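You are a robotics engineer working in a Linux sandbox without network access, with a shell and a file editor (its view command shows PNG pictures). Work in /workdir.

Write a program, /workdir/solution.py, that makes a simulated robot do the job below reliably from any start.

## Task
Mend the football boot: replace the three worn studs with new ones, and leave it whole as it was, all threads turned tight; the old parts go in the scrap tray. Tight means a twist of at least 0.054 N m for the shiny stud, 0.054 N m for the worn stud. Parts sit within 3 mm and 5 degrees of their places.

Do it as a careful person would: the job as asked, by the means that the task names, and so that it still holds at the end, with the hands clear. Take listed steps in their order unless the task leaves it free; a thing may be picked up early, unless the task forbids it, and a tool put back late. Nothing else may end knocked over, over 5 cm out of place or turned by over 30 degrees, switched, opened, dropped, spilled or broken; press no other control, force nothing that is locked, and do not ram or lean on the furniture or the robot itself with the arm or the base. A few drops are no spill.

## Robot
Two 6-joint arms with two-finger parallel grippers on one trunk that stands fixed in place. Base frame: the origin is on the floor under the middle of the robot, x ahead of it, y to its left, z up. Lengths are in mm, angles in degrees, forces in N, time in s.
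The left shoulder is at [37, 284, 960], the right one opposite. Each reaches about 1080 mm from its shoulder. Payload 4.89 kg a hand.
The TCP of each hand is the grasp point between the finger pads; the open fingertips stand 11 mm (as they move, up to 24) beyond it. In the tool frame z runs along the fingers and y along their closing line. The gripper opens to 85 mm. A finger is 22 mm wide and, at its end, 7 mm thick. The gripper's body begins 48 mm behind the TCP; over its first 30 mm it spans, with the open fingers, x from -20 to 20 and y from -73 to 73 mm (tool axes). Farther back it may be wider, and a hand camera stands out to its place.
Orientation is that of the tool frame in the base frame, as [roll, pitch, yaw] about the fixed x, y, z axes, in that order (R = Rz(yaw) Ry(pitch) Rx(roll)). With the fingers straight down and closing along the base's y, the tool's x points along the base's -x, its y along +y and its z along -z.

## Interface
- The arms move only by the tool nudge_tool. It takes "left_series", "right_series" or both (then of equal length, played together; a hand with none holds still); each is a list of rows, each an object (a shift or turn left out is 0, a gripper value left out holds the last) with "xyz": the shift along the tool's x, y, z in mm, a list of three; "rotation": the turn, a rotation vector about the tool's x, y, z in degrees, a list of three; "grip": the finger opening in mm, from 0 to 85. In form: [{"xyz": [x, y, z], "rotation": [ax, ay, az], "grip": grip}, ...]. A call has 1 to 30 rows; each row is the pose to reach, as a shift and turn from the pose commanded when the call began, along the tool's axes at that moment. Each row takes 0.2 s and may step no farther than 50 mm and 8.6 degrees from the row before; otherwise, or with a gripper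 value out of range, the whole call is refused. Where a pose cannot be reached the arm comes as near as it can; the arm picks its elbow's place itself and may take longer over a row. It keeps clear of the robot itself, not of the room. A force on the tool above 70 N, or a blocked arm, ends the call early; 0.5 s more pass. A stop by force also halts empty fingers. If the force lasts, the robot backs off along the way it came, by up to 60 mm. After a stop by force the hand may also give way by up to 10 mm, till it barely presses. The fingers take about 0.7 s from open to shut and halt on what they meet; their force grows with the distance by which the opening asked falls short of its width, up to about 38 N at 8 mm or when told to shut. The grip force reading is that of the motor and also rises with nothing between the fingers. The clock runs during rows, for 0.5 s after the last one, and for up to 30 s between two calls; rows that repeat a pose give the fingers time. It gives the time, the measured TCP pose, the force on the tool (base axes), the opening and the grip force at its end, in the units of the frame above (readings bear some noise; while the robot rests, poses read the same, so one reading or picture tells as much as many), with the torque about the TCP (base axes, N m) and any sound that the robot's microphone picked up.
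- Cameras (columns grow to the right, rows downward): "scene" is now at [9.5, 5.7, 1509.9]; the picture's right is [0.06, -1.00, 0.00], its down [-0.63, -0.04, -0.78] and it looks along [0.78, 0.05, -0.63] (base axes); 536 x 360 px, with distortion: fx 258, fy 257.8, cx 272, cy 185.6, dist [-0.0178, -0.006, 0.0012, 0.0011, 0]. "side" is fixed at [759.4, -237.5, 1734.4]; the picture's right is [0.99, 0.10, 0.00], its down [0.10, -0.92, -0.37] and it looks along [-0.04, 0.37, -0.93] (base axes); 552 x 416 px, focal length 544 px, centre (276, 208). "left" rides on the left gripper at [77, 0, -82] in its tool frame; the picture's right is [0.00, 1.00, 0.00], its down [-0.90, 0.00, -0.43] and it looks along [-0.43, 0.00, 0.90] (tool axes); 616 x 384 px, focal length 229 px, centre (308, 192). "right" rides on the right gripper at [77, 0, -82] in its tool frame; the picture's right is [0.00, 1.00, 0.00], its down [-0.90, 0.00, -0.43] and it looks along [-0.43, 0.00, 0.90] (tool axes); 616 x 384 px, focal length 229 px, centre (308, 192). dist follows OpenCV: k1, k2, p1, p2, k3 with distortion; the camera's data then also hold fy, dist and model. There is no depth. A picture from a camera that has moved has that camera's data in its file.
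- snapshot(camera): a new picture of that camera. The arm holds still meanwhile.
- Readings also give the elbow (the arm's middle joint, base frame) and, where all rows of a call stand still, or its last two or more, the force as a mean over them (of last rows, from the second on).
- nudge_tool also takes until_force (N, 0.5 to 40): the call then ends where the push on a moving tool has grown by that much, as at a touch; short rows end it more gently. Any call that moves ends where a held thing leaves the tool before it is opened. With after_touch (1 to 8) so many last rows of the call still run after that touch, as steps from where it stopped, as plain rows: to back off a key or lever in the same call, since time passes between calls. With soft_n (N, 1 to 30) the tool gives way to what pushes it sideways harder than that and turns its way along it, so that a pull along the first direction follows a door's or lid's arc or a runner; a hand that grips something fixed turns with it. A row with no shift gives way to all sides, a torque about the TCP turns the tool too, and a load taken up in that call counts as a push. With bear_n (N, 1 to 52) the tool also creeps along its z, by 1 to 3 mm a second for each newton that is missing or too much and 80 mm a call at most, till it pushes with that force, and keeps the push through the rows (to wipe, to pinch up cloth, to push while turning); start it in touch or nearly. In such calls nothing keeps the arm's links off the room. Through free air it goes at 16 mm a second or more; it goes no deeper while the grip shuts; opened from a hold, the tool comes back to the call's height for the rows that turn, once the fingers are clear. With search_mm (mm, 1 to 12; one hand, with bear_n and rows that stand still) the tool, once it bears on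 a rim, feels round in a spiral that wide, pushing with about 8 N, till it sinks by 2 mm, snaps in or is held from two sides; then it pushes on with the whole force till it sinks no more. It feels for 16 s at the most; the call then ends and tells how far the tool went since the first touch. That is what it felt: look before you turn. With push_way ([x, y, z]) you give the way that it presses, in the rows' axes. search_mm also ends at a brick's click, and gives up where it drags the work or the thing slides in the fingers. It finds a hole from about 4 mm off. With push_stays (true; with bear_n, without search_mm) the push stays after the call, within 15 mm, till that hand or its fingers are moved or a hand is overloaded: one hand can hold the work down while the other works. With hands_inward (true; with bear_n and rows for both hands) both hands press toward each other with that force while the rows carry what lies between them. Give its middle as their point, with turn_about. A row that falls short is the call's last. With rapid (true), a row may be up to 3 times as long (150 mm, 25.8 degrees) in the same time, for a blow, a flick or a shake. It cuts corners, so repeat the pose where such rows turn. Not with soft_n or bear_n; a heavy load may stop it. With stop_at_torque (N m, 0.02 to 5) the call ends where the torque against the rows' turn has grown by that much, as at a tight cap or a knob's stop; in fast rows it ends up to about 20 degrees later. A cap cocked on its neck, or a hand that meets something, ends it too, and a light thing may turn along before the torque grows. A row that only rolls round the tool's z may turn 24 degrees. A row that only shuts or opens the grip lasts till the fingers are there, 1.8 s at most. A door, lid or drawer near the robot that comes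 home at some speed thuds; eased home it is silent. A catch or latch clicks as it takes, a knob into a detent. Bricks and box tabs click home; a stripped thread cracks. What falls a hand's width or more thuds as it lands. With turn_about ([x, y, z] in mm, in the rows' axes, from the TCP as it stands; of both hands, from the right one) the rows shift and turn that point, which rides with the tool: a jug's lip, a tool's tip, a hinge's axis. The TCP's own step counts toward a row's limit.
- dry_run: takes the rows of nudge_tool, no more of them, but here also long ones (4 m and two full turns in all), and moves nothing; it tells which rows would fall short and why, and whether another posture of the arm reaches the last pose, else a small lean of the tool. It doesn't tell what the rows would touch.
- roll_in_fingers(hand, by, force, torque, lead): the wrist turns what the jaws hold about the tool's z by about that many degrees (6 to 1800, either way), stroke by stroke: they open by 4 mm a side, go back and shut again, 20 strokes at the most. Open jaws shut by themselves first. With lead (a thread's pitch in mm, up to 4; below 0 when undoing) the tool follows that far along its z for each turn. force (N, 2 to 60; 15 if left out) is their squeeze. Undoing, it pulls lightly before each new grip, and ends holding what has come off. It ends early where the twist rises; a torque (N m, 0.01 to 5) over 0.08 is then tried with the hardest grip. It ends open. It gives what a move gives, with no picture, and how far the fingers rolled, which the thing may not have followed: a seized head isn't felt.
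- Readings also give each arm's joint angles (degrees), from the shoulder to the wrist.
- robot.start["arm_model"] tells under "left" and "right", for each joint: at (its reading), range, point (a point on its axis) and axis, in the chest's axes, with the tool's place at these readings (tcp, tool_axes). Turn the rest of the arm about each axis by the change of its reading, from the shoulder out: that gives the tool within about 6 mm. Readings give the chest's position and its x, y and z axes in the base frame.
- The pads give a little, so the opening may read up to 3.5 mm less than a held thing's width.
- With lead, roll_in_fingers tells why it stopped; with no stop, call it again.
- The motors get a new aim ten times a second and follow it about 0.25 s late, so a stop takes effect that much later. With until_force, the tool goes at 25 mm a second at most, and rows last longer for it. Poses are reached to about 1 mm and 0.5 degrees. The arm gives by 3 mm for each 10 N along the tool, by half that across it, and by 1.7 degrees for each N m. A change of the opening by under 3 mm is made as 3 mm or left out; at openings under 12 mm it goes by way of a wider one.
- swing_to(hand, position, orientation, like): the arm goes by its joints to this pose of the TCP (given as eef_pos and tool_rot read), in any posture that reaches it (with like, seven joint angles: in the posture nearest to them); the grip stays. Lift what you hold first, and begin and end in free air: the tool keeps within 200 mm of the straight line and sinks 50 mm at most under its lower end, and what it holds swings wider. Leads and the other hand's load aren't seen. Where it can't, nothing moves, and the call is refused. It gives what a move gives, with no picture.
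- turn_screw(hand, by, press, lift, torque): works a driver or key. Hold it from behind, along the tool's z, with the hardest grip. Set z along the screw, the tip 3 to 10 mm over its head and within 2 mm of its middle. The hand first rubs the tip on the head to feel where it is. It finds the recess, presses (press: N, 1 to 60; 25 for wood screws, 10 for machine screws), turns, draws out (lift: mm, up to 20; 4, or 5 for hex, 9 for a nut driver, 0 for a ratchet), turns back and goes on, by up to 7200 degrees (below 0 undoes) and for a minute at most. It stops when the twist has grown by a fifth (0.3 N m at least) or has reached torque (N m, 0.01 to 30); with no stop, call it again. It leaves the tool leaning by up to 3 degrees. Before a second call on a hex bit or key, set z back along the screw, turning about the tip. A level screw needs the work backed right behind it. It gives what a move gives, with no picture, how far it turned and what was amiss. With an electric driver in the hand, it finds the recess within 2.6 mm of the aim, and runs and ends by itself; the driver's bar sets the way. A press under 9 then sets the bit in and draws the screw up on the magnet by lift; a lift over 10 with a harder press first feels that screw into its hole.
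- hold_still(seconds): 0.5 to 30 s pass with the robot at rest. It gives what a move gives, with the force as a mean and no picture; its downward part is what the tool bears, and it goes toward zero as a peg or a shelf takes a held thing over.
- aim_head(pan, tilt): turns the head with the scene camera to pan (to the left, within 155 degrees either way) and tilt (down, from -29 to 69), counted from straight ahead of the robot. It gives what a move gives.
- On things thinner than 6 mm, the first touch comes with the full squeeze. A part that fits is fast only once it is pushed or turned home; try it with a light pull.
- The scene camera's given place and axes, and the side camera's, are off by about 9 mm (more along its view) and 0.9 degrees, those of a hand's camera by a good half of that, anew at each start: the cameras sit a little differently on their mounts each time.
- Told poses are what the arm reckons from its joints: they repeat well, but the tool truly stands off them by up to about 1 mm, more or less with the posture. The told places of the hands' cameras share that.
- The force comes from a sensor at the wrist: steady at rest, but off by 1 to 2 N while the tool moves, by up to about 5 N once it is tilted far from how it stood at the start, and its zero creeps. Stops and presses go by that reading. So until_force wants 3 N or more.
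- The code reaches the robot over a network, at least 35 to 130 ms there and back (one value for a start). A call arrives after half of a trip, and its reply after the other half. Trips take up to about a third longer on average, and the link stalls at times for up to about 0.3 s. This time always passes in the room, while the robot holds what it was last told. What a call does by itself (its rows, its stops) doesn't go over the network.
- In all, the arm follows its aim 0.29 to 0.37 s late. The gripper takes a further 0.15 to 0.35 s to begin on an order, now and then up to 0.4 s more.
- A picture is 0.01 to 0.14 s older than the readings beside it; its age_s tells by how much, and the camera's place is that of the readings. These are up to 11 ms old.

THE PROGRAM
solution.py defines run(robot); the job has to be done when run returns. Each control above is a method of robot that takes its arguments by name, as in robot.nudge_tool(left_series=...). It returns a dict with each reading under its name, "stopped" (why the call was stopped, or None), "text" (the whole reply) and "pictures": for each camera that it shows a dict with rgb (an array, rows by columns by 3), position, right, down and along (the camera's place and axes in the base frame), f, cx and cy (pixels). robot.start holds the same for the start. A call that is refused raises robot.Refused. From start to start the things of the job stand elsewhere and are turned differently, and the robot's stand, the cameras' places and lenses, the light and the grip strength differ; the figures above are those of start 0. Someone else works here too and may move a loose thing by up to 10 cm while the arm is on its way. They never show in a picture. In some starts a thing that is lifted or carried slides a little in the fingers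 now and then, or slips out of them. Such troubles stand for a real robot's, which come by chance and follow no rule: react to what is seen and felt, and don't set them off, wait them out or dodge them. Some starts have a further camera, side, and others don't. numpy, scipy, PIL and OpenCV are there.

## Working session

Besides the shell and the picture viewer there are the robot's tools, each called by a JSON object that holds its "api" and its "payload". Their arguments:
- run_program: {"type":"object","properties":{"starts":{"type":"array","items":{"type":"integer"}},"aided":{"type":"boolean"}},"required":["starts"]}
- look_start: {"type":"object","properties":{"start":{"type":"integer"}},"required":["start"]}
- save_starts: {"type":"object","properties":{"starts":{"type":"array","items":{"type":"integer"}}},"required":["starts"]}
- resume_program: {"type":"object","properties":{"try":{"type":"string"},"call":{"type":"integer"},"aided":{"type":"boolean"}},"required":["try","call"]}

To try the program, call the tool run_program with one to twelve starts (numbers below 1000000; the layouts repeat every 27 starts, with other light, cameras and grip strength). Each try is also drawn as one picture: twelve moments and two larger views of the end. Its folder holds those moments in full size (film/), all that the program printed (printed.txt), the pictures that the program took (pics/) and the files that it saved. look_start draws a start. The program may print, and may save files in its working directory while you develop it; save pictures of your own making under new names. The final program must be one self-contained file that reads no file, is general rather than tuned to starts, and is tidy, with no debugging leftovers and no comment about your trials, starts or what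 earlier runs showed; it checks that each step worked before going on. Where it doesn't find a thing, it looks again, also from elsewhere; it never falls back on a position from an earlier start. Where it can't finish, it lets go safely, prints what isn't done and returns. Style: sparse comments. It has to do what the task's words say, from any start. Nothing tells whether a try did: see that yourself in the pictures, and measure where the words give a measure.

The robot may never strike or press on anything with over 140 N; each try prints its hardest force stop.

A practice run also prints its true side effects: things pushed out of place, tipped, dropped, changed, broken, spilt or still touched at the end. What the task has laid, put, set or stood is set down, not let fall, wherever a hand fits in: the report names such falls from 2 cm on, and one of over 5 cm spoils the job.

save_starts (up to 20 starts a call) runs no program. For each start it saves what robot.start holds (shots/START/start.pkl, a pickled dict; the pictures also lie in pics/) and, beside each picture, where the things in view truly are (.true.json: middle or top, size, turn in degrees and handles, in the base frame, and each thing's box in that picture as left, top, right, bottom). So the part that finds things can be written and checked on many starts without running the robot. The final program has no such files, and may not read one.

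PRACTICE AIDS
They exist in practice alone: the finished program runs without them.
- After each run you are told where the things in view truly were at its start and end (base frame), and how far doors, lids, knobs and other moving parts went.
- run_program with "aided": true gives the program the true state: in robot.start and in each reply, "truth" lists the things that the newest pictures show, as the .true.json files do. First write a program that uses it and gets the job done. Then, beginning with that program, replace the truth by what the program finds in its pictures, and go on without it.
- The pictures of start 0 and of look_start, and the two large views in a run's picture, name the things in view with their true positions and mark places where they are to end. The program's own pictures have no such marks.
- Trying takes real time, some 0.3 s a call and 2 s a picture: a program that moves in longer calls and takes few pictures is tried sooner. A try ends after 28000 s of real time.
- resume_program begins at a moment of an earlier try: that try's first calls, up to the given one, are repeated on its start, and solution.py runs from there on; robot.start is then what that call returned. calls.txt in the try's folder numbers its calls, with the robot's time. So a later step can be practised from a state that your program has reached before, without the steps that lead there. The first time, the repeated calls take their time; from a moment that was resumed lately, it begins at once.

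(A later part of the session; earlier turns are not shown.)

```bash
cd /workdir && ls && ls src dev && cat dev/build.py && wc -l src/*.py
```

```text
dev
pics
runs
shots
solution.py
src
src_v14
src_v15
src_v16
start0
v
dev:
base.py
benches
build.py
cam.py
cand_r.pkl
cand_s.pkl
close.pkl
crops.py
data.py
e1.py
e10.py
e11.py
e12.py
e2.py
e3.py
e4.py
e5.py
e6.py
e7.py
e8.py
e9.py
ed.py
fake.py
handfig.py
handfig2.py
held.pkl
hook.py
hooks.py
lens.pkl
lens_ba.pkl
lib.py
m2.py
ml.py
mont.py
summ.py
surveys.py
t1.py
t_211.py
t_40.py
t_b.py
t_box.py
t_c.py
t_cal.py
t_cand.py
t_cand2.py
t_col.py
t_crop2.py
t_dim.py
t_empty.py
t_ev.py
t_f.py
t_fing.py
t_first.py
t_g.py
t_h.py
t_h10.py
t_h2.py
t_h3.py
t_h4.py
t_h5.py
t_h6.py
t_h7.py
t_h8.py
t_h9.py
t_l.py
t_l2.py
t_list.py
t_map.py
t_marg.py
t_mat.py
t_p.py
t_pad.py
t_plan.py
t_rect.py
t_sc.py
t_sole.py
t_sole2.py
t_sole3.py
t_st.py
t_st2.py
t_st3.py
t_v.py

src:
a_core.py
b_fit.py
c_calib.py
d_scene.py
e_plan.py
f_turn.py
g_job.py
import sys,glob
src=''.join(open(f).read() for f in sorted(glob.glob('/workdir/src/*.py')))
if sys.argv[1]=='final':
    src=''.join(l for l in src.splitlines(True) if not l.rstrip().endswith('#D'))
else:
    src+='\nSAVE=True\nCAP=6000\nOLD=False\nRESUME=%r\n'%(sys.argv[2] if len(sys.argv)>2 else None)+open('/workdir/dev/hook.py').read()
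compile(src,'solution.py','exec')
open('/workdir/solution.py','w').write(src); print(len(src.splitlines()),'lines')
  314 src/a_core.py
  213 src/b_fit.py
   71 src/c_calib.py
  355 src/d_scene.py
  243 src/e_plan.py
  129 src/f_turn.py
  558 src/g_job.py
 1883 total
```

```bash
cd /workdir && python dev/build.py final && sed -n 1,620p solution.py
```

```text
1866 lines
"""Replaces the worn studs of a football boot that stands, sole up, on its last."""
import collections
import copy
import functools
import itertools

import cv2
import numpy as np
from scipy.optimize import least_squares
from scipy.spatial.transform import Rotation

UP = np.array([0.0, 0.0, 1.0])
WORN_STUDS = 3
FLATS, HEXAGON, THREAD, PITCH = 16.0, 9.7, 4.8, 0.8     # a stud: across flats, lengths, thread pitch
HOME = 360 * THREAD / PITCH                             # degrees from the thread's start to its end


class Trouble(Exception):
    """A step did not work."""


# ---------------------------------------------------------------- geometry

def turn(axis, degrees):
    return Rotation.from_rotvec(np.asarray(degrees, float)[..., None] * axis, degrees=True).as_matrix()


def unit(v):
    return v / np.linalg.norm(v, axis=-1, keepdims=True)


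def heading(degrees):
    angle = np.radians(degrees)
    return np.stack([np.cos(angle), np.sin(angle), np.zeros_like(angle)], -1)


def bearing(v):
    return np.degrees(np.arctan2(v[..., 1], v[..., 0]))


def dot(a, b):
    return np.sum(a * b, -1)


def length(v):
    return np.linalg.norm(v, axis=-1)


def grid(*ranges):
    return np.array(list(itertools.product(*ranges)), float)


def angle_between(Ra, Rb):
    return np.degrees(np.arccos(np.clip((np.sum(Ra * Rb, (-2, -1)) - 1) / 2, -1, 1)))


def between(a, b):
    return np.degrees(np.arccos(np.clip(dot(a, b), -1, 1)))


class Thing:
    """A shape at a place."""

    def __init__(self, shape, place, axes, score=0.0):
        self.shape, self.place, self.axes, self.score = shape, place, axes, score

    def at(self, local):
        return self.place + np.asarray(local, float) @ self.axes.T

    def seen_from(self, p, R):
        return Thing(self.shape, (self.place - p) @ R, R.T @ self.axes, self.score)

    def carried_by(self, p, R):
        return Thing(self.shape, p + R @ self.place, R @ self.axes, self.score)


# ---------------------------------------------------------------- the hand

def hand_axes(yaw, pitch=0.0, roll=0.0):
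    """Fingers down, the camera on the side opposite to heading(yaw); pitch tips the fingers toward that heading."""
    return turn(UP, yaw) @ turn([0, 1, 0], -pitch) @ turn([1, 0, 0], roll) @ np.diag([-1.0, 1.0, -1.0])


def fingertip(opening):
    """How far the fingertips stand beyond the TCP; they move on an arc."""
    return float(np.sqrt(57.5 ** 2 - (opening / 2 - 5.7) ** 2) - 33.0)


def finger_boxes(opening, margin=0.0):
    """The fingers and the gripper's body as boxes (x, y, z spans) in the tool's frame."""
    tip, half = fingertip(opening), opening / 2
    boxes = [((-18, 18), (-40, 40), (-92, -48))]
    for x, y, z in (((-11, 11), (half, half + 6.5), (tip - 38, tip)),
                    ((-7, 7), (half + 6.5, half + 11.5), (tip - 38, tip - 7)),
                    ((-13, 13), (half, half + 28), (tip - 52, tip - 40)),
                    ((-17, 17), (half - 4, min(half + 36, 73)), (-62, tip - 52)),
                    ((-17, 17), (half - 4, min(half + 50, 73)), (-92, -62))):
        boxes += [(x, y, z), (x, (-y[1], -y[0]), z)]
    return np.array(boxes, float) + [-margin, margin]


@functools.lru_cache(None)
def hand_balls(opening, spacing):
    """The whole hand, with its camera, as places in the tool's frame and their radii."""
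    points = []
    for box in [*finger_boxes(opening), ((-54, -32), (-18, 18), (-120, -80))]:
        steps = (spacing, 2 * spacing, 1.5 * spacing) if box[2][1] > 0 else (max(2 * spacing, 20),) * 3
        points.append(grid(*(np.linspace(a, b, int(np.ceil((b - a) / step)) + 1) for (a, b), step in zip(box, steps))))
    balls = [(*point, 0) for point in np.vstack(points)]
    balls += [(x, y, z, 3) for x, z in ((60, -86), (80, -77), (88, -90), (95, -103), (75, -113)) for y in (-18, 0, 18)]
    balls += [(45, 0, -117, 13), (60, 0, -112, 13)] + [(0, 0, z, 38) for z in range(-100, -241, -20)]
    return np.array(balls, np.float32)


# ---------------------------------------------------------------- arms

class Arm:
    """One arm: its kinematics, and the pose that it was last told."""

    def __init__(self, robot, side):
        self.robot, self.side = robot, side
        model = robot.start["arm_model"][side]
        joint, axis = np.array(model["point"]), np.array(model["axis"])
        self.base = joint[0] + robot.start["chest position"]
        across = axis[1]
        in_plane = lambda v: np.linalg.norm(v - across * (v @ across))
        self.upper, self.fore = in_plane(joint[3] - joint[1]), in_plane(joint[4] - joint[3])
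        self.offset = (joint[5] - joint[0]) @ across
        tool_z = np.array(model["tool_axes"][2])
        self.hand = (model["tcp"] - joint[5]) @ tool_z
        self.link = abs((joint[6] - joint[5]) @ axis[5])
        self.roll_limit = model["range"][6][1]
        self.lens = np.zeros(6)
        self.calibrated = self.parked = False
        self.held, self.overview = None, []
        self.read(robot.start)
        self.grip = self.width
        self.sync()

    def read(self, reply):
        self.reply = reply
        self.at = np.array(reply[self.side + "_eef_pos"], float)
        self.axes = Rotation.from_euler("xyz", reply[self.side + "_tool_rot"], degrees=True).as_matrix()
        self.force = np.array(reply[self.side + "_contact_force"], float)
        self.torque = np.array(reply[self.side + "_wrist_torque"], float)
        self.width = reply[self.side + "_width"]

    def sync(self):
        self.p, self.R = self.at.copy(), self.axes.copy()

    def posture(self, p, R):
        """Angles (swing, pitch, side, roll), the spare reach in mm, and places along the wrist and forearm."""
        z = R[..., 2]
        wrist = p - self.hand * z
        d = wrist - self.base
        swing = bearing(d) - np.degrees(np.arcsin(np.clip(self.offset / length(d[..., :2]), -1, 1)))
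        out, across = heading(swing), heading(swing + 90)
        pitch = np.arctan2(dot(z, out), -z[..., 2])
        link = np.cos(pitch)[..., None] * out + np.sin(pitch)[..., None] * UP
        roll = np.arctan2(dot(link, R[..., 1]), -dot(link, R[..., 0]))
        bend = wrist - self.link * link
        inner = bend - self.offset * across
        span = length(inner - self.base)
        rise = np.arccos(np.clip((span ** 2 + self.fore ** 2 - self.upper ** 2) / (2 * span * self.fore), -1, 1))[..., None]
        back = unit(self.base - inner)
        forearm = np.cos(rise) * back + np.sin(rise) * np.cross(across, back)
        places = [wrist, (wrist + bend) / 2, bend, (bend + inner) / 2] + [inner + forearm * far for far in range(0, 241, 60)]
        angles = np.stack([swing, *np.degrees([pitch, np.arcsin(np.clip(dot(z, across), -1, 1)), roll])], -1)
        return angles, self.upper + self.fore - span, np.stack(places, -2)

    def reaches(self, p, R, spare=12.0):
        angles, left, _ = self.posture(p, R)
        pitch, side, roll = angles[..., 1], np.abs(angles[..., 2]), np.abs(angles[..., 3])
        return (left > spare) & (side < 68) & (pitch > -45) & (pitch < 95) & (roll < self.roll_limit - 4)

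    def line(self, start, goal, step=40.0, swing=7.5):
        """Places and axes along a straight line, turning the way that the wrist's joints allow."""
        a, b = self.posture(*start)[0], self.posture(*goal)[0]
        count = int(length(goal[0] - start[0]) / step) + 1
        while True:
            share = np.linspace(0, 1, count + 1)[:, None]
            q = (a + (b - a) * share).T
            axes = hand_axes(*q[:3]) @ turn(UP, q[3])
            worst = angle_between(axes[1:], axes[:-1]).max()
            if worst <= swing:
                return (start[0] + (goal[0] - start[0]) * share)[1:], axes[1:]
            count = max(count + 1, int(count * worst / swing))

    def go(self, p, R=None, step=40.0, **options):
        return self.play(list(zip(*self.line((self.p, self.R), (p, self.R if R is None else R), step))), **options)

    def play(self, poses, **options):
        """Runs (place, axes[, opening]) rows; returns why they stopped, or None."""
        for first in range(0, len(poses), 30):
            part, rows = poses[first:first + 30], []
            for pose in part:
                row = {"xyz": (self.R.T @ (pose[0] - self.p)).tolist(),
                       "rotation": Rotation.from_matrix(self.R.T @ pose[1]).as_rotvec(degrees=True).tolist()}
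                if len(pose) > 2:
                    row["grip"] = self.grip = float(pose[2])
                rows.append(row)
            self.read(self.robot.nudge_tool(**{self.side + "_series": rows}, **options))
            if self.reply["stopped"]:
                self.sync()
                return self.reply["stopped"]
            self.p, self.R = part[-1][0].copy(), part[-1][1].copy()
        return None

    def settle(self, p, R):
        """Takes out what is left between the pose wanted and the pose read; the hand must be free of contact."""
        for _ in range(3):
            self.sync()
            if length(p - self.at) < 0.3 and angle_between(R, self.axes) < 0.3:
                break
            self.go(p, R)
        self.p, self.R = p.copy(), R.copy()

    def touch(self, path, R):
        """Follows a path till something is felt; tells whether it was."""
        return self.play([(p, R) for p in path], until_force=4) is not None

        return self.play([(self.p, self.R, opening)])

    def rest(self, seconds=0.6):
        self.read(self.robot.hold_still(seconds=seconds))
        return self.force

    def look(self):
        return View(self.robot.snapshot(camera=self.side)["pictures"][self.side], self)


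# ---------------------------------------------------------------- cameras

class View:
    """A picture with its camera; a hand's camera is corrected by its arm's calibration."""

    def __init__(self, picture, arm=None):
        self.rgb, self.arm = picture["rgb"], arm
        self.told_place = np.array(picture["position"], float)
        told = np.array([picture["right"], picture["down"], picture["along"]], float).T
        self.told_axes = Rotation.from_matrix(told).as_matrix()
        self.focal = np.array([picture["f"], picture.get("fy", picture["f"])])
        self.centre = np.array([picture["cx"], picture["cy"]]) - 0.5
        self.dist = picture.get("dist")
        self.maps = {}
        self.aim(arm.lens if arm else np.zeros(6))
        if arm:
            self.tool, self.opening = (arm.at.copy(), arm.axes.copy()), arm.width

    def aim(self, lens):
        self.maps.pop("open", None)
        self.place = self.told_place + self.told_axes @ lens[:3]
        self.axes = self.told_axes @ Rotation.from_rotvec(lens[3:], degrees=True).as_matrix()

    def pixels(self, points):
        local = (points - self.place) @ self.axes
        return local[..., :2] / np.maximum(local[..., 2:], 1e-3) * self.focal + self.centre

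    def rays(self, pixels):
        flat = (np.asarray(pixels, float) - self.centre) / self.focal
        if self.dist is not None:
            flat = cv2.undistortPoints(flat.reshape(-1, 1, 2), np.eye(3), np.array(self.dist, float)).reshape(flat.shape)
        return unit(np.concatenate([flat, np.ones_like(flat[..., :1])], -1) @ self.axes.T)

    def on_plane(self, pixels, z):
        rays = self.rays(pixels)
        return self.place + rays * ((z - self.place[2]) / np.minimum(rays[..., 2:], -1e-3))

    def shows(self, point, margin=10):
        """Whether a point lies well inside the part of the picture that the fingers leave free."""
        x, y = np.rint(self.pixels(point)).astype(int)
        rows, columns = self.rgb.shape[:2]
        return ((point - self.place) @ self.axes[:, 2] > 40 and 14 <= x < columns - 14 and 14 <= y < rows - 14
                and self.open_area()[y - margin:y + margin + 1, x - margin:x + margin + 1].all())

    def open_area(self):
        """Marks the pixels that the hand's own fingers leave free."""
        if "open" not in self.maps:
            free = np.ones(self.rgb.shape[:2], np.uint8)
            for box in finger_boxes(self.opening, 3.0) if self.arm else ():
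                corners = self.tool[0] + grid(*box) @ self.tool[1].T
                cv2.fillConvexPoly(free, cv2.convexHull(np.clip(self.pixels(corners), -3000, 3000).astype(np.int32)), 0)
            self.maps["open"] = free > 0
        return self.maps["open"]

    def likeness(self, shiny):
        """From -1 to 1: how much each pixel looks like bright steel, or else like a worn stud's dark brown."""
        name = "steel" if shiny else "brown"
        if name not in self.maps:
            rgb = cv2.GaussianBlur(self.rgb.astype(np.float32), (0, 0), 0.6)
            spread, (red, green, blue) = np.ptp(rgb, axis=2), cv2.split(rgb + 1)
            white = np.clip(rgb.min(2) - spread / 2, 0, 255)
            if shiny:
                signs = [(0.28 - spread / (rgb.max(2) + 5)) / 0.12,
                         np.maximum(white - cv2.medianBlur(white.astype(np.uint8), 61), 0) / 35]
            else:
                signs = [(0.75 - blue / red) / 0.15, (green / red - 0.45) / 0.12, (135 - red) / 25]
            self.maps[name] = np.clip(np.min(signs, 0), -1, 1)
        return self.maps[name]

    def edges(self, blur):
        if blur not in self.maps:
            self.maps[blur] = cv2.GaussianBlur(self.edges(0), (0, 0), blur) if blur else edge_field(self.rgb)
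        return self.maps[blur]


def edge_field(rgb):
    """Per pixel, the strength of the colour edge, as a vector at twice the angle of its normal."""
    shade = cv2.GaussianBlur(np.sqrt(rgb.astype(np.float32) / 255), (0, 0), 0.5)
    dx, dy = (cv2.Scharr(shade, -1, a, 1 - a) / 32 for a in (1, 0))
    xx, yy, xy = (cv2.transform(a * b, np.ones((1, 3))) for a, b in ((dx, dx), (dy, dy), (dx, dy)))
    nearby = cv2.GaussianBlur(xx + yy, (0, 0), 1.3) + 0.02 ** 2
    return np.dstack([(xx - yy) / nearby, 2 * xy / nearby])


# ---------------------------------------------------------------- fitting shapes to pictures

class Shape:
    """Short pieces of a thing's edges: place, direction times length, and the normals of the two faces that meet."""

    def __init__(self, pieces, hider=None):
        self.pieces, self.hider = pieces, hider
        self.place, self.run, self.left, self.right = (np.array([p[k] for p in pieces], np.float32) for k in range(4))
        self.smooth = np.array([p[4] for p in pieces])

    def match(self, views, places, axes, blur=0):
        """How well the edges show in the views, for each of the poses."""
        places, axes = places.astype(np.float32), np.broadcast_to(axes, (len(places), 3, 3)).astype(np.float32)
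        found = total = 0.0
        for view in views:
            turned = (view.axes.T @ axes).astype(np.float32)
            at = self.place @ turned.transpose(0, 2, 1) + ((places - view.place) @ view.axes).astype(np.float32)[:, None]
            run = self.run @ turned.transpose(0, 2, 1)
            eye = np.einsum("nij,ni->nj", axes, view.place - places).astype(np.float32)
< truncated lines 337-343 >
...., 2]
            size = np.hypot(dx, dy) + 1e-6
            focal, centre = view.focal.astype(np.float32), view.centre.astype(np.float32)
            edge = cv2.remap(view.edges(blur), x * focal[0] + centre[0], y * focal[1] + centre[1], cv2.INTER_LINEAR)
            weight = shown * size / depth
            found = found + np.sum(weight * (edge[..., 0] * (dy * dy - dx * dx) - edge[..., 1] * 2 * dx * dy) / size ** 2, 1)
            total = total + weight.sum(1)
        return found / np.maximum(total, 1e-6)

    def search(self, views, places, axes, blur):
        """The best of many places."""
        return places[self.match(views, places, axes, blur).argmax()]

    def fit(self, views, place, axes, spread, blurs=(1.5, 0.7, 0.7, 0, 0, 0), count=160, settle=None, frame=np.eye(3)):
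        """Climbs from a pose; spread holds the steps along the frame's axes (mm) and about them (degrees)."""
        dice, spread = np.random.default_rng(0), np.array(spread, float)
        for blur in blurs:
            steps = dice.normal(size=(count, 6)) * spread
            steps[0] = 0
            places, turned = place + steps[:, :3] @ frame.T, turn(steps[:, 3:] @ frame.T, 1) @ axes
            scores = self.match(views, settle(places, turned) if settle else places, turned, blur)
            best = steps[np.argsort(-scores)[:count // 16]]
            step = (best.mean(0) + best[0]) / 2
            place, axes = place + frame @ step[:3], turn(frame @ step[3:], 1) @ axes
            spread = np.clip(best.std(0) * 1.2, spread * 0.5, spread)
        if settle:
            place = settle(place[None], axes[None])[0]
        return Thing(self, place, axes, float(self.match(views, place[None], axes)[0]))


class Group(Shape):
    """Things that keep their places among each other; each is matched in the views that show it."""

    def __init__(self, members):
        self.members = members

    def match(self, views, places, axes, blur=0):
        return np.mean([thing.shape.match(near, places + axes @ thing.place, axes @ thing.axes, blur)
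                        for thing, near in self.members], 0)


def segment(a, b, left, right, count, smooth=False):
    a, b = np.array(a, float), np.array(b, float)
    return [(a + (b - a) * (k + 0.5) / count, (b - a) / count, left, right, smooth) for k in range(count)]


def prism(low, high, count, smooth=False, rims=(True, True)):
    """The edges of a body between two outlines whose corners run anticlockwise."""
    low, high = np.array(low, float), np.array(high, float)
    faces = unit(np.cross(np.roll(low, -1, 0) - low, high - low))
    pieces = []
    for k in range(len(low)):
        pieces += segment(low[k], high[k], faces[k - 1], faces[k], count[0], smooth)
        for ring, end, drawn in zip((low, high), (-UP, UP), rims):
            if drawn:
                pieces += segment(ring[k], ring[(k + 1) % len(ring)], faces[k], end, count[1])
    return pieces


def ring(radius, z, corners, first=0.0):
    return [radius * heading(first + 360 * k / corners) + z * UP for k in range(corners)]


def oblong(long, wide, z):
    return [(a * long / 2, b * wide / 2, z) for a, b in ((1, 1), (-1, 1), (-1, -1), (1, -1))]


class StudShape(Shape):
    """The origin is the middle of the hexagon's underside; z points to the tip, a flat faces x."""

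    def __init__(self, tip_radius, height, shiny):
        hexagon = [ring(FLATS / np.sqrt(3), z, 6, 30) for z in (0, HEXAGON)]
        cone = ring(7.6, HEXAGON, 16), ring(tip_radius, height, 16)
        thread = [ring(2.3, z, 8) for z in (-THREAD, 0)]
        super().__init__(prism(*hexagon, (3, 3)) + prism(*cone, (3, 1), True, (False, True))
                         + prism(*thread, (2, 1), True, (True, False)), self.hidden)
        self.height, self.shiny = height, shiny
        self.parts = np.vstack([*hexagon, cone[1]]), np.vstack(thread)
        self.hull = np.vstack([self.parts[0], thread[0]])
        self.middle = np.array([0.0, 0.0, 0.42 * height])
        faces = [(8 * heading(a) + side * heading(a + 90) + z * UP, heading(a), 22.0)
                 for a, side, z in grid(range(0, 360, 60), (-2.4, 2.4), (2.3, 7.4))]
        faces += [((7.6 + (tip_radius - 7.6) * share) * heading(a) + (HEXAGON + (height - HEXAGON) * share) * UP,
                   unit((height - HEXAGON) * heading(a) + (7.6 - tip_radius) * UP), 1.8 * (height - HEXAGON))
                  for a, share in grid(range(0, 360, 30), (0.25, 0.75))]
        faces += [(place, way, area) for radius, z, way, area in ((0.65 * tip_radius, height, UP, tip_radius ** 2 / 2),
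                                                                  (6.0, 0, -UP, 34.0)) for place in ring(radius, z, 6)]
        self.patches = [np.array(column, np.float32) for column in zip(*faces)]

    def match(self, views, places, axes, blur=0):
        """Adds the faces' colour to the edges; of a shiny stud those faces count that mirror the room above."""
        at, normal = (np.broadcast_to(part @ np.swapaxes(axes, -1, -2), (len(places), *part.shape)) for part in self.patches[:2])
        colour = 0.0
        for view in views:
            sight = unit(view.place - places)[:, None]
            facing = dot(normal, sight)
            counts = np.clip((2 * facing * normal[..., 2] - sight[..., 2]) / 0.4, 0, 1) if self.shiny else 0.7
            pixels = view.pixels(places[:, None] + at).astype(np.float32)
            like = cv2.remap(view.likeness(self.shiny), pixels, None, cv2.INTER_LINEAR)
            colour = colour + (np.maximum(facing, 0) * counts * like) @ self.patches[2]
        return super().match(views, places, axes, blur) + 0.3 * colour / len(views) / 200

    def hidden(self, points, eye):
        out = np.zeros((len(eye), len(points)), bool)
        for z, radius in ((0, 8.2), (HEXAGON, 7.4), ((HEXAGON + self.height) / 2, 6.3)):
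            share = (z - points[:, 2]) / (eye[:, 2:] - points[:, 2] + 1e-3)
            x, y = (points[:, k] + share * (eye[:, k:k + 1] - points[:, k]) for k in (0, 1))
            out |= (share > 1e-3) & (share < 1) & (x * x + y * y < radius ** 2)
        return out


NEW, WORN = StudShape(5.5, 18.6, True), StudShape(7.0, 12.2, False)


def box_shape(size):
    return Shape(prism(oblong(*size[:2], 0), oblong(*size), (1, 16)))


def views_of(views, point, most):
    """The nearest views that show a point."""
    return sorted((v for v in views if v.shows(point)), key=lambda v: length(v.place - point))[:most]


def fit_standing_stud(views, rough, shape):
    place = shape.search(views, rough + grid(range(-6, 7, 2), range(-6, 7, 2), range(-8, 9, 2)), np.eye(3), 0.7)
    return max((shape.fit(views, place, turn(UP, spin), [1, 1, 1, 0, 0, 10]) for spin in (0, 30)), key=lambda f: f.score)


def fit_loose_stud(views, spot, shape, thorough=True):
    """The likeliest pose of a stud on the level of a spot: lying, in a hole, on an end, or leaning.

    It is scored in the views that show it best, since in others it may be hidden or mirror its surroundings."""
    def resting(middles, axes):
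        places = middles - axes @ shape.middle
        places[:, 2] = middles[:, 2] - (axes[:, 2] @ shape.hull.T).min(1)
        return places

    every = range(0, 360, 20)
    kinds = [(grid(every, [90], [0]), resting, 0, 3), (grid([0], [0], [0, 20, 40]), None, 0, 1),
             (grid([0], [0, 180], [0, 20, 40]), resting, 0, 2), (grid(every, [40], [0]), resting, 3, 1),
             (grid(every, [70, 108, 124], [0, 30]), resting, 6, 4)]
    shifts, fits = grid(range(-6, 7, 2), range(-6, 7, 2), [0]), []
    for angles, settle, tipping, tries in kinds if thorough else kinds[:4]:
        yaw, tilt, spin = angles.T
        axes = np.repeat(turn(UP, yaw) @ turn([0, 1, 0], tilt) @ turn(UP, spin), len(shifts), 0)
        middles = spot + np.tile(shifts, (len(angles), 1))
        scores = shape.match(views, settle(middles, axes) if settle else middles, axes, 0.7).reshape(len(angles), -1)
        for k in np.argsort(-scores.max(1))[:tries if thorough else 1]:
            first = k * len(shifts) + scores[k].argmax()
            fit = shape.fit(views, middles[first], axes[first], [0.9, 0.9, 0.5, tipping, tipping, 8],
                            (0.7, 0.7, 0, 0, 0, 0), 240 if tipping else 96, settle)
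            fit.score -= 0.04 if tipping else 0
            fits.append(fit)
    best = max(fits, key=lambda f: f.score)
    scores = [[kind.match(shape, [view], best.place[None], best.axes)[0] for view in views] for kind in (StudShape, Shape)]
    whole, edges = np.sort(scores)[:, -max(2, int(0.6 * len(views) + 0.9)):].mean(1)
    best.score = min(whole, 1.7 * edges)
    return best


def fit_held_stud(view, held, straight):
    """The pose of a stud between the pads, in the tool's frame; unless taken straight, they may have twisted it.

    One picture tells little about depth, so that stays as expected."""
    (tcp, tool), shape = view.tool, held.shape
    guess, across = held.carried_by(tcp, tool), tool[:, 1]
    middle = guess.at(shape.middle)
    sight = unit(middle - view.place)
    frame = np.column_stack([unit(np.cross(across, sight)), across, unit(sight - across * (sight @ across))])
    starts, play, blurs = grid(range(-45, 46, 15), (0, -14, 14, -28, 28), (0, 30)), 3, (1.5, 0.7, 0.7, 0, 0, 0)
    if straight:
        side = unit(np.cross(guess.axes[:, 2], across))
        guess.axes = np.column_stack([across, side, np.cross(across, side)])
        starts, play, blurs = [(0, 0, 30 * (view.opening > FLATS + 1.2))], 0, (0.7, 0, 0)
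    fits, shifts = [], grid(np.arange(-8, 8.1, 0.5), (-1, 0, 1)) @ frame[:, :2].T
    for twist, tip, spin in starts:
        axes = turn(tool[:, 2], twist) @ turn(across, tip) @ guess.axes @ turn(UP, spin)
        place = middle - axes @ shape.middle
        ends = (place + shape.hull @ axes.T - tcp) @ across
        places = place - (ends.min() + ends.max()) / 2 * across + shifts
        place = places[np.argmax(shape.match([view], places, axes, blurs[0]) - length(shifts) / 80)]
        fit = shape.fit([view], place, axes, [0.8, 0.5, 0, play, play, play], blurs, frame=frame)
        ends = (fit.at(shape.hull) - tcp) @ across
        fit.place = fit.place - (ends.min() + ends.max()) / 2 * across
        fits.append((fit.score - 0.03 * abs(np.ptp(ends) - view.opening) - abs(tip) / 300, fit))
    return max(fits, key=lambda pair: pair[0])[1].seen_from(tcp, tool)


# ---------------------------------------------------------------- calibration

def features(view):
    grey = cv2.createCLAHE(2.0, (6, 4)).apply(cv2.cvtColor(view.rgb, cv2.COLOR_RGB2GRAY))
    spots, marks = cv2.SIFT_create(contrastThreshold=0.02, enable_precise_upscale=True).detectAndCompute(
        grey, view.open_area().astype(np.uint8))
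    if len(spots) < 20:
        raise Trouble("a picture shows too little")
    return np.array([s.pt for s in spots]), np.sqrt(marks / marks.sum(1, keepdims=True))


def crossing(places, rays):
    """For pairs of rays: the angle by which they miss, how far off they meet, and the sine between them."""
    gap = places[1] - places[0]
    normal = np.cross(rays[0], rays[1])
    sine = np.maximum(np.linalg.norm(normal, axis=-1), 1e-6)
    far = [np.sum(np.cross(gap, rays[1 - k]) * normal, -1) / sine ** 2 for k in (0, 1)]
    miss = np.sum(gap * normal, -1) / sine / np.hypot(far[0], far[1])
    return miss, np.minimum(*far), sine


def pad_shape(opening):
    """The edges of the finger pads that the hand's camera sees."""
    tip, pieces, seen = fingertip(opening), [], np.array([1.0, 0.0, 0.0])
    for side in (-1, 1):
        inner, outer = side * opening / 2, side * (opening / 2 + 6.5)
        pieces += segment((-7, inner, tip), (7, inner, tip), seen, seen, 8)
        pieces += segment((-11, inner, tip - 5), (-11, inner, tip - 35), seen, seen, 12)
        pieces += segment((11, outer, tip - 5), (11, outer, tip - 35), seen, seen, 10)
        for x, z in ((9.5, tip - 1.5), (11, tip - 37.5)):
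            pieces += segment((x, inner + side, z), (x, outer - side, z), seen, seen, 6)
    return Shape(pieces)


def calibrate(arm, views):
    """Finds how the hand's camera sits: its turn from spots that the views share, its place from the fingers."""
    found, pairs = [features(v) for v in views], []
    for i, j in itertools.combinations(range(len(views)), 2):
        alike = found[i][1] @ found[j][1].T
        best = alike.argmax(1)
        apart = np.sqrt(np.maximum(2 - 2 * np.sort(alike, 1)[:, -2:], 1e-9))
        good = np.flatnonzero((apart[:, 1] < 0.85 * apart[:, 0]) & (alike.argmax(0)[best] == np.arange(len(best))))
        pairs.append((views[i], views[j], found[i][0][good], found[j][0][best[good]]))

    def meet(lens):
        for v in views:
            v.aim(lens)
        parts = [crossing((a.place, b.place), (a.rays(pa), b.rays(pb))) for a, b, pa, pb in pairs if len(pa)]
        return [np.concatenate(column) for column in zip(*parts)]

    blend = copy.copy(views[0])
    blend.rgb, blend.maps = np.mean([v.rgb for v in views], 0), {}
    pads, (tcp, axes) = pad_shape(blend.opening), blend.tool
    lens, focal = np.zeros(6), blend.focal[0]
    shifts = grid(range(-15, 16, 2), range(-15, 16, 2), range(-27, 28, 3)) @ blend.told_axes.T
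    blend.aim(lens)
    lens[:3] = blend.told_axes.T @ (tcp - pads.search([blend], tcp - shifts, axes, 2.0))
    for gate in (10.0, 3.0, 1.2, None):
        blend.aim(lens)
        seen = pads.fit([blend], tcp, axes, [1.2, 1.2, 1.2, 0, 0, 0]).place
        lens[:3] += blend.told_axes.T @ (tcp - seen)
        miss, far, sine = meet(lens)
        if gate:
            keep = (np.abs(miss) * focal < gate) & (far > 80) & (far < 900) & (sine > 0.1)
            if keep.sum() < 40:
                raise Trouble("the %s camera's pictures do not agree" % arm.side)
            lens[3:] = least_squares(lambda x: meet(np.r_[lens[:3], x])[0][keep] * focal, lens[3:],
                                     loss="cauchy", f_scale=gate / 3).x
    arm.lens, arm.calibrated = lens, True


# ---------------------------------------------------------------- the bench

def tinted(rgb, name):
    low, high = {"sole": ((4, 110, 90), (13, 255, 255)), "sole from afar": ((5, 150, 100), (12, 255, 255)),
                 "tray": ((-8, 130, 30), (4, 255, 255)), "mat": ((100, 55, 30), (120, 255, 255)),
                 "rack": ((12, 85, 90), (26, 200, 255))}[name]
    hsv = cv2.cvtColor(rgb, cv2.COLOR_RGB2HSV).astype(int)
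    hsv[..., 0] -= 180 * (hsv[..., 0] > 160)
    return np.all((hsv >= low) & (hsv <= high), -1)


def disc(radius):
    return cv2.getStructuringElement(cv2.MORPH_ELLIPSE, (2 * radius + 1,) * 2)


def outlines(mask, opening=1, closing=3):
    """The outlines of a mask's patches, the largest first."""
    mask = cv2.morphologyEx(mask.astype(np.uint8), cv2.MORPH_OPEN, disc(opening))
    mask = cv2.morphologyEx(mask, cv2.MORPH_CLOSE, disc(closing))
    found = cv2.findContours(mask, cv2.RETR_EXTERNAL, cv2.CHAIN_APPROX_NONE)[0]
```

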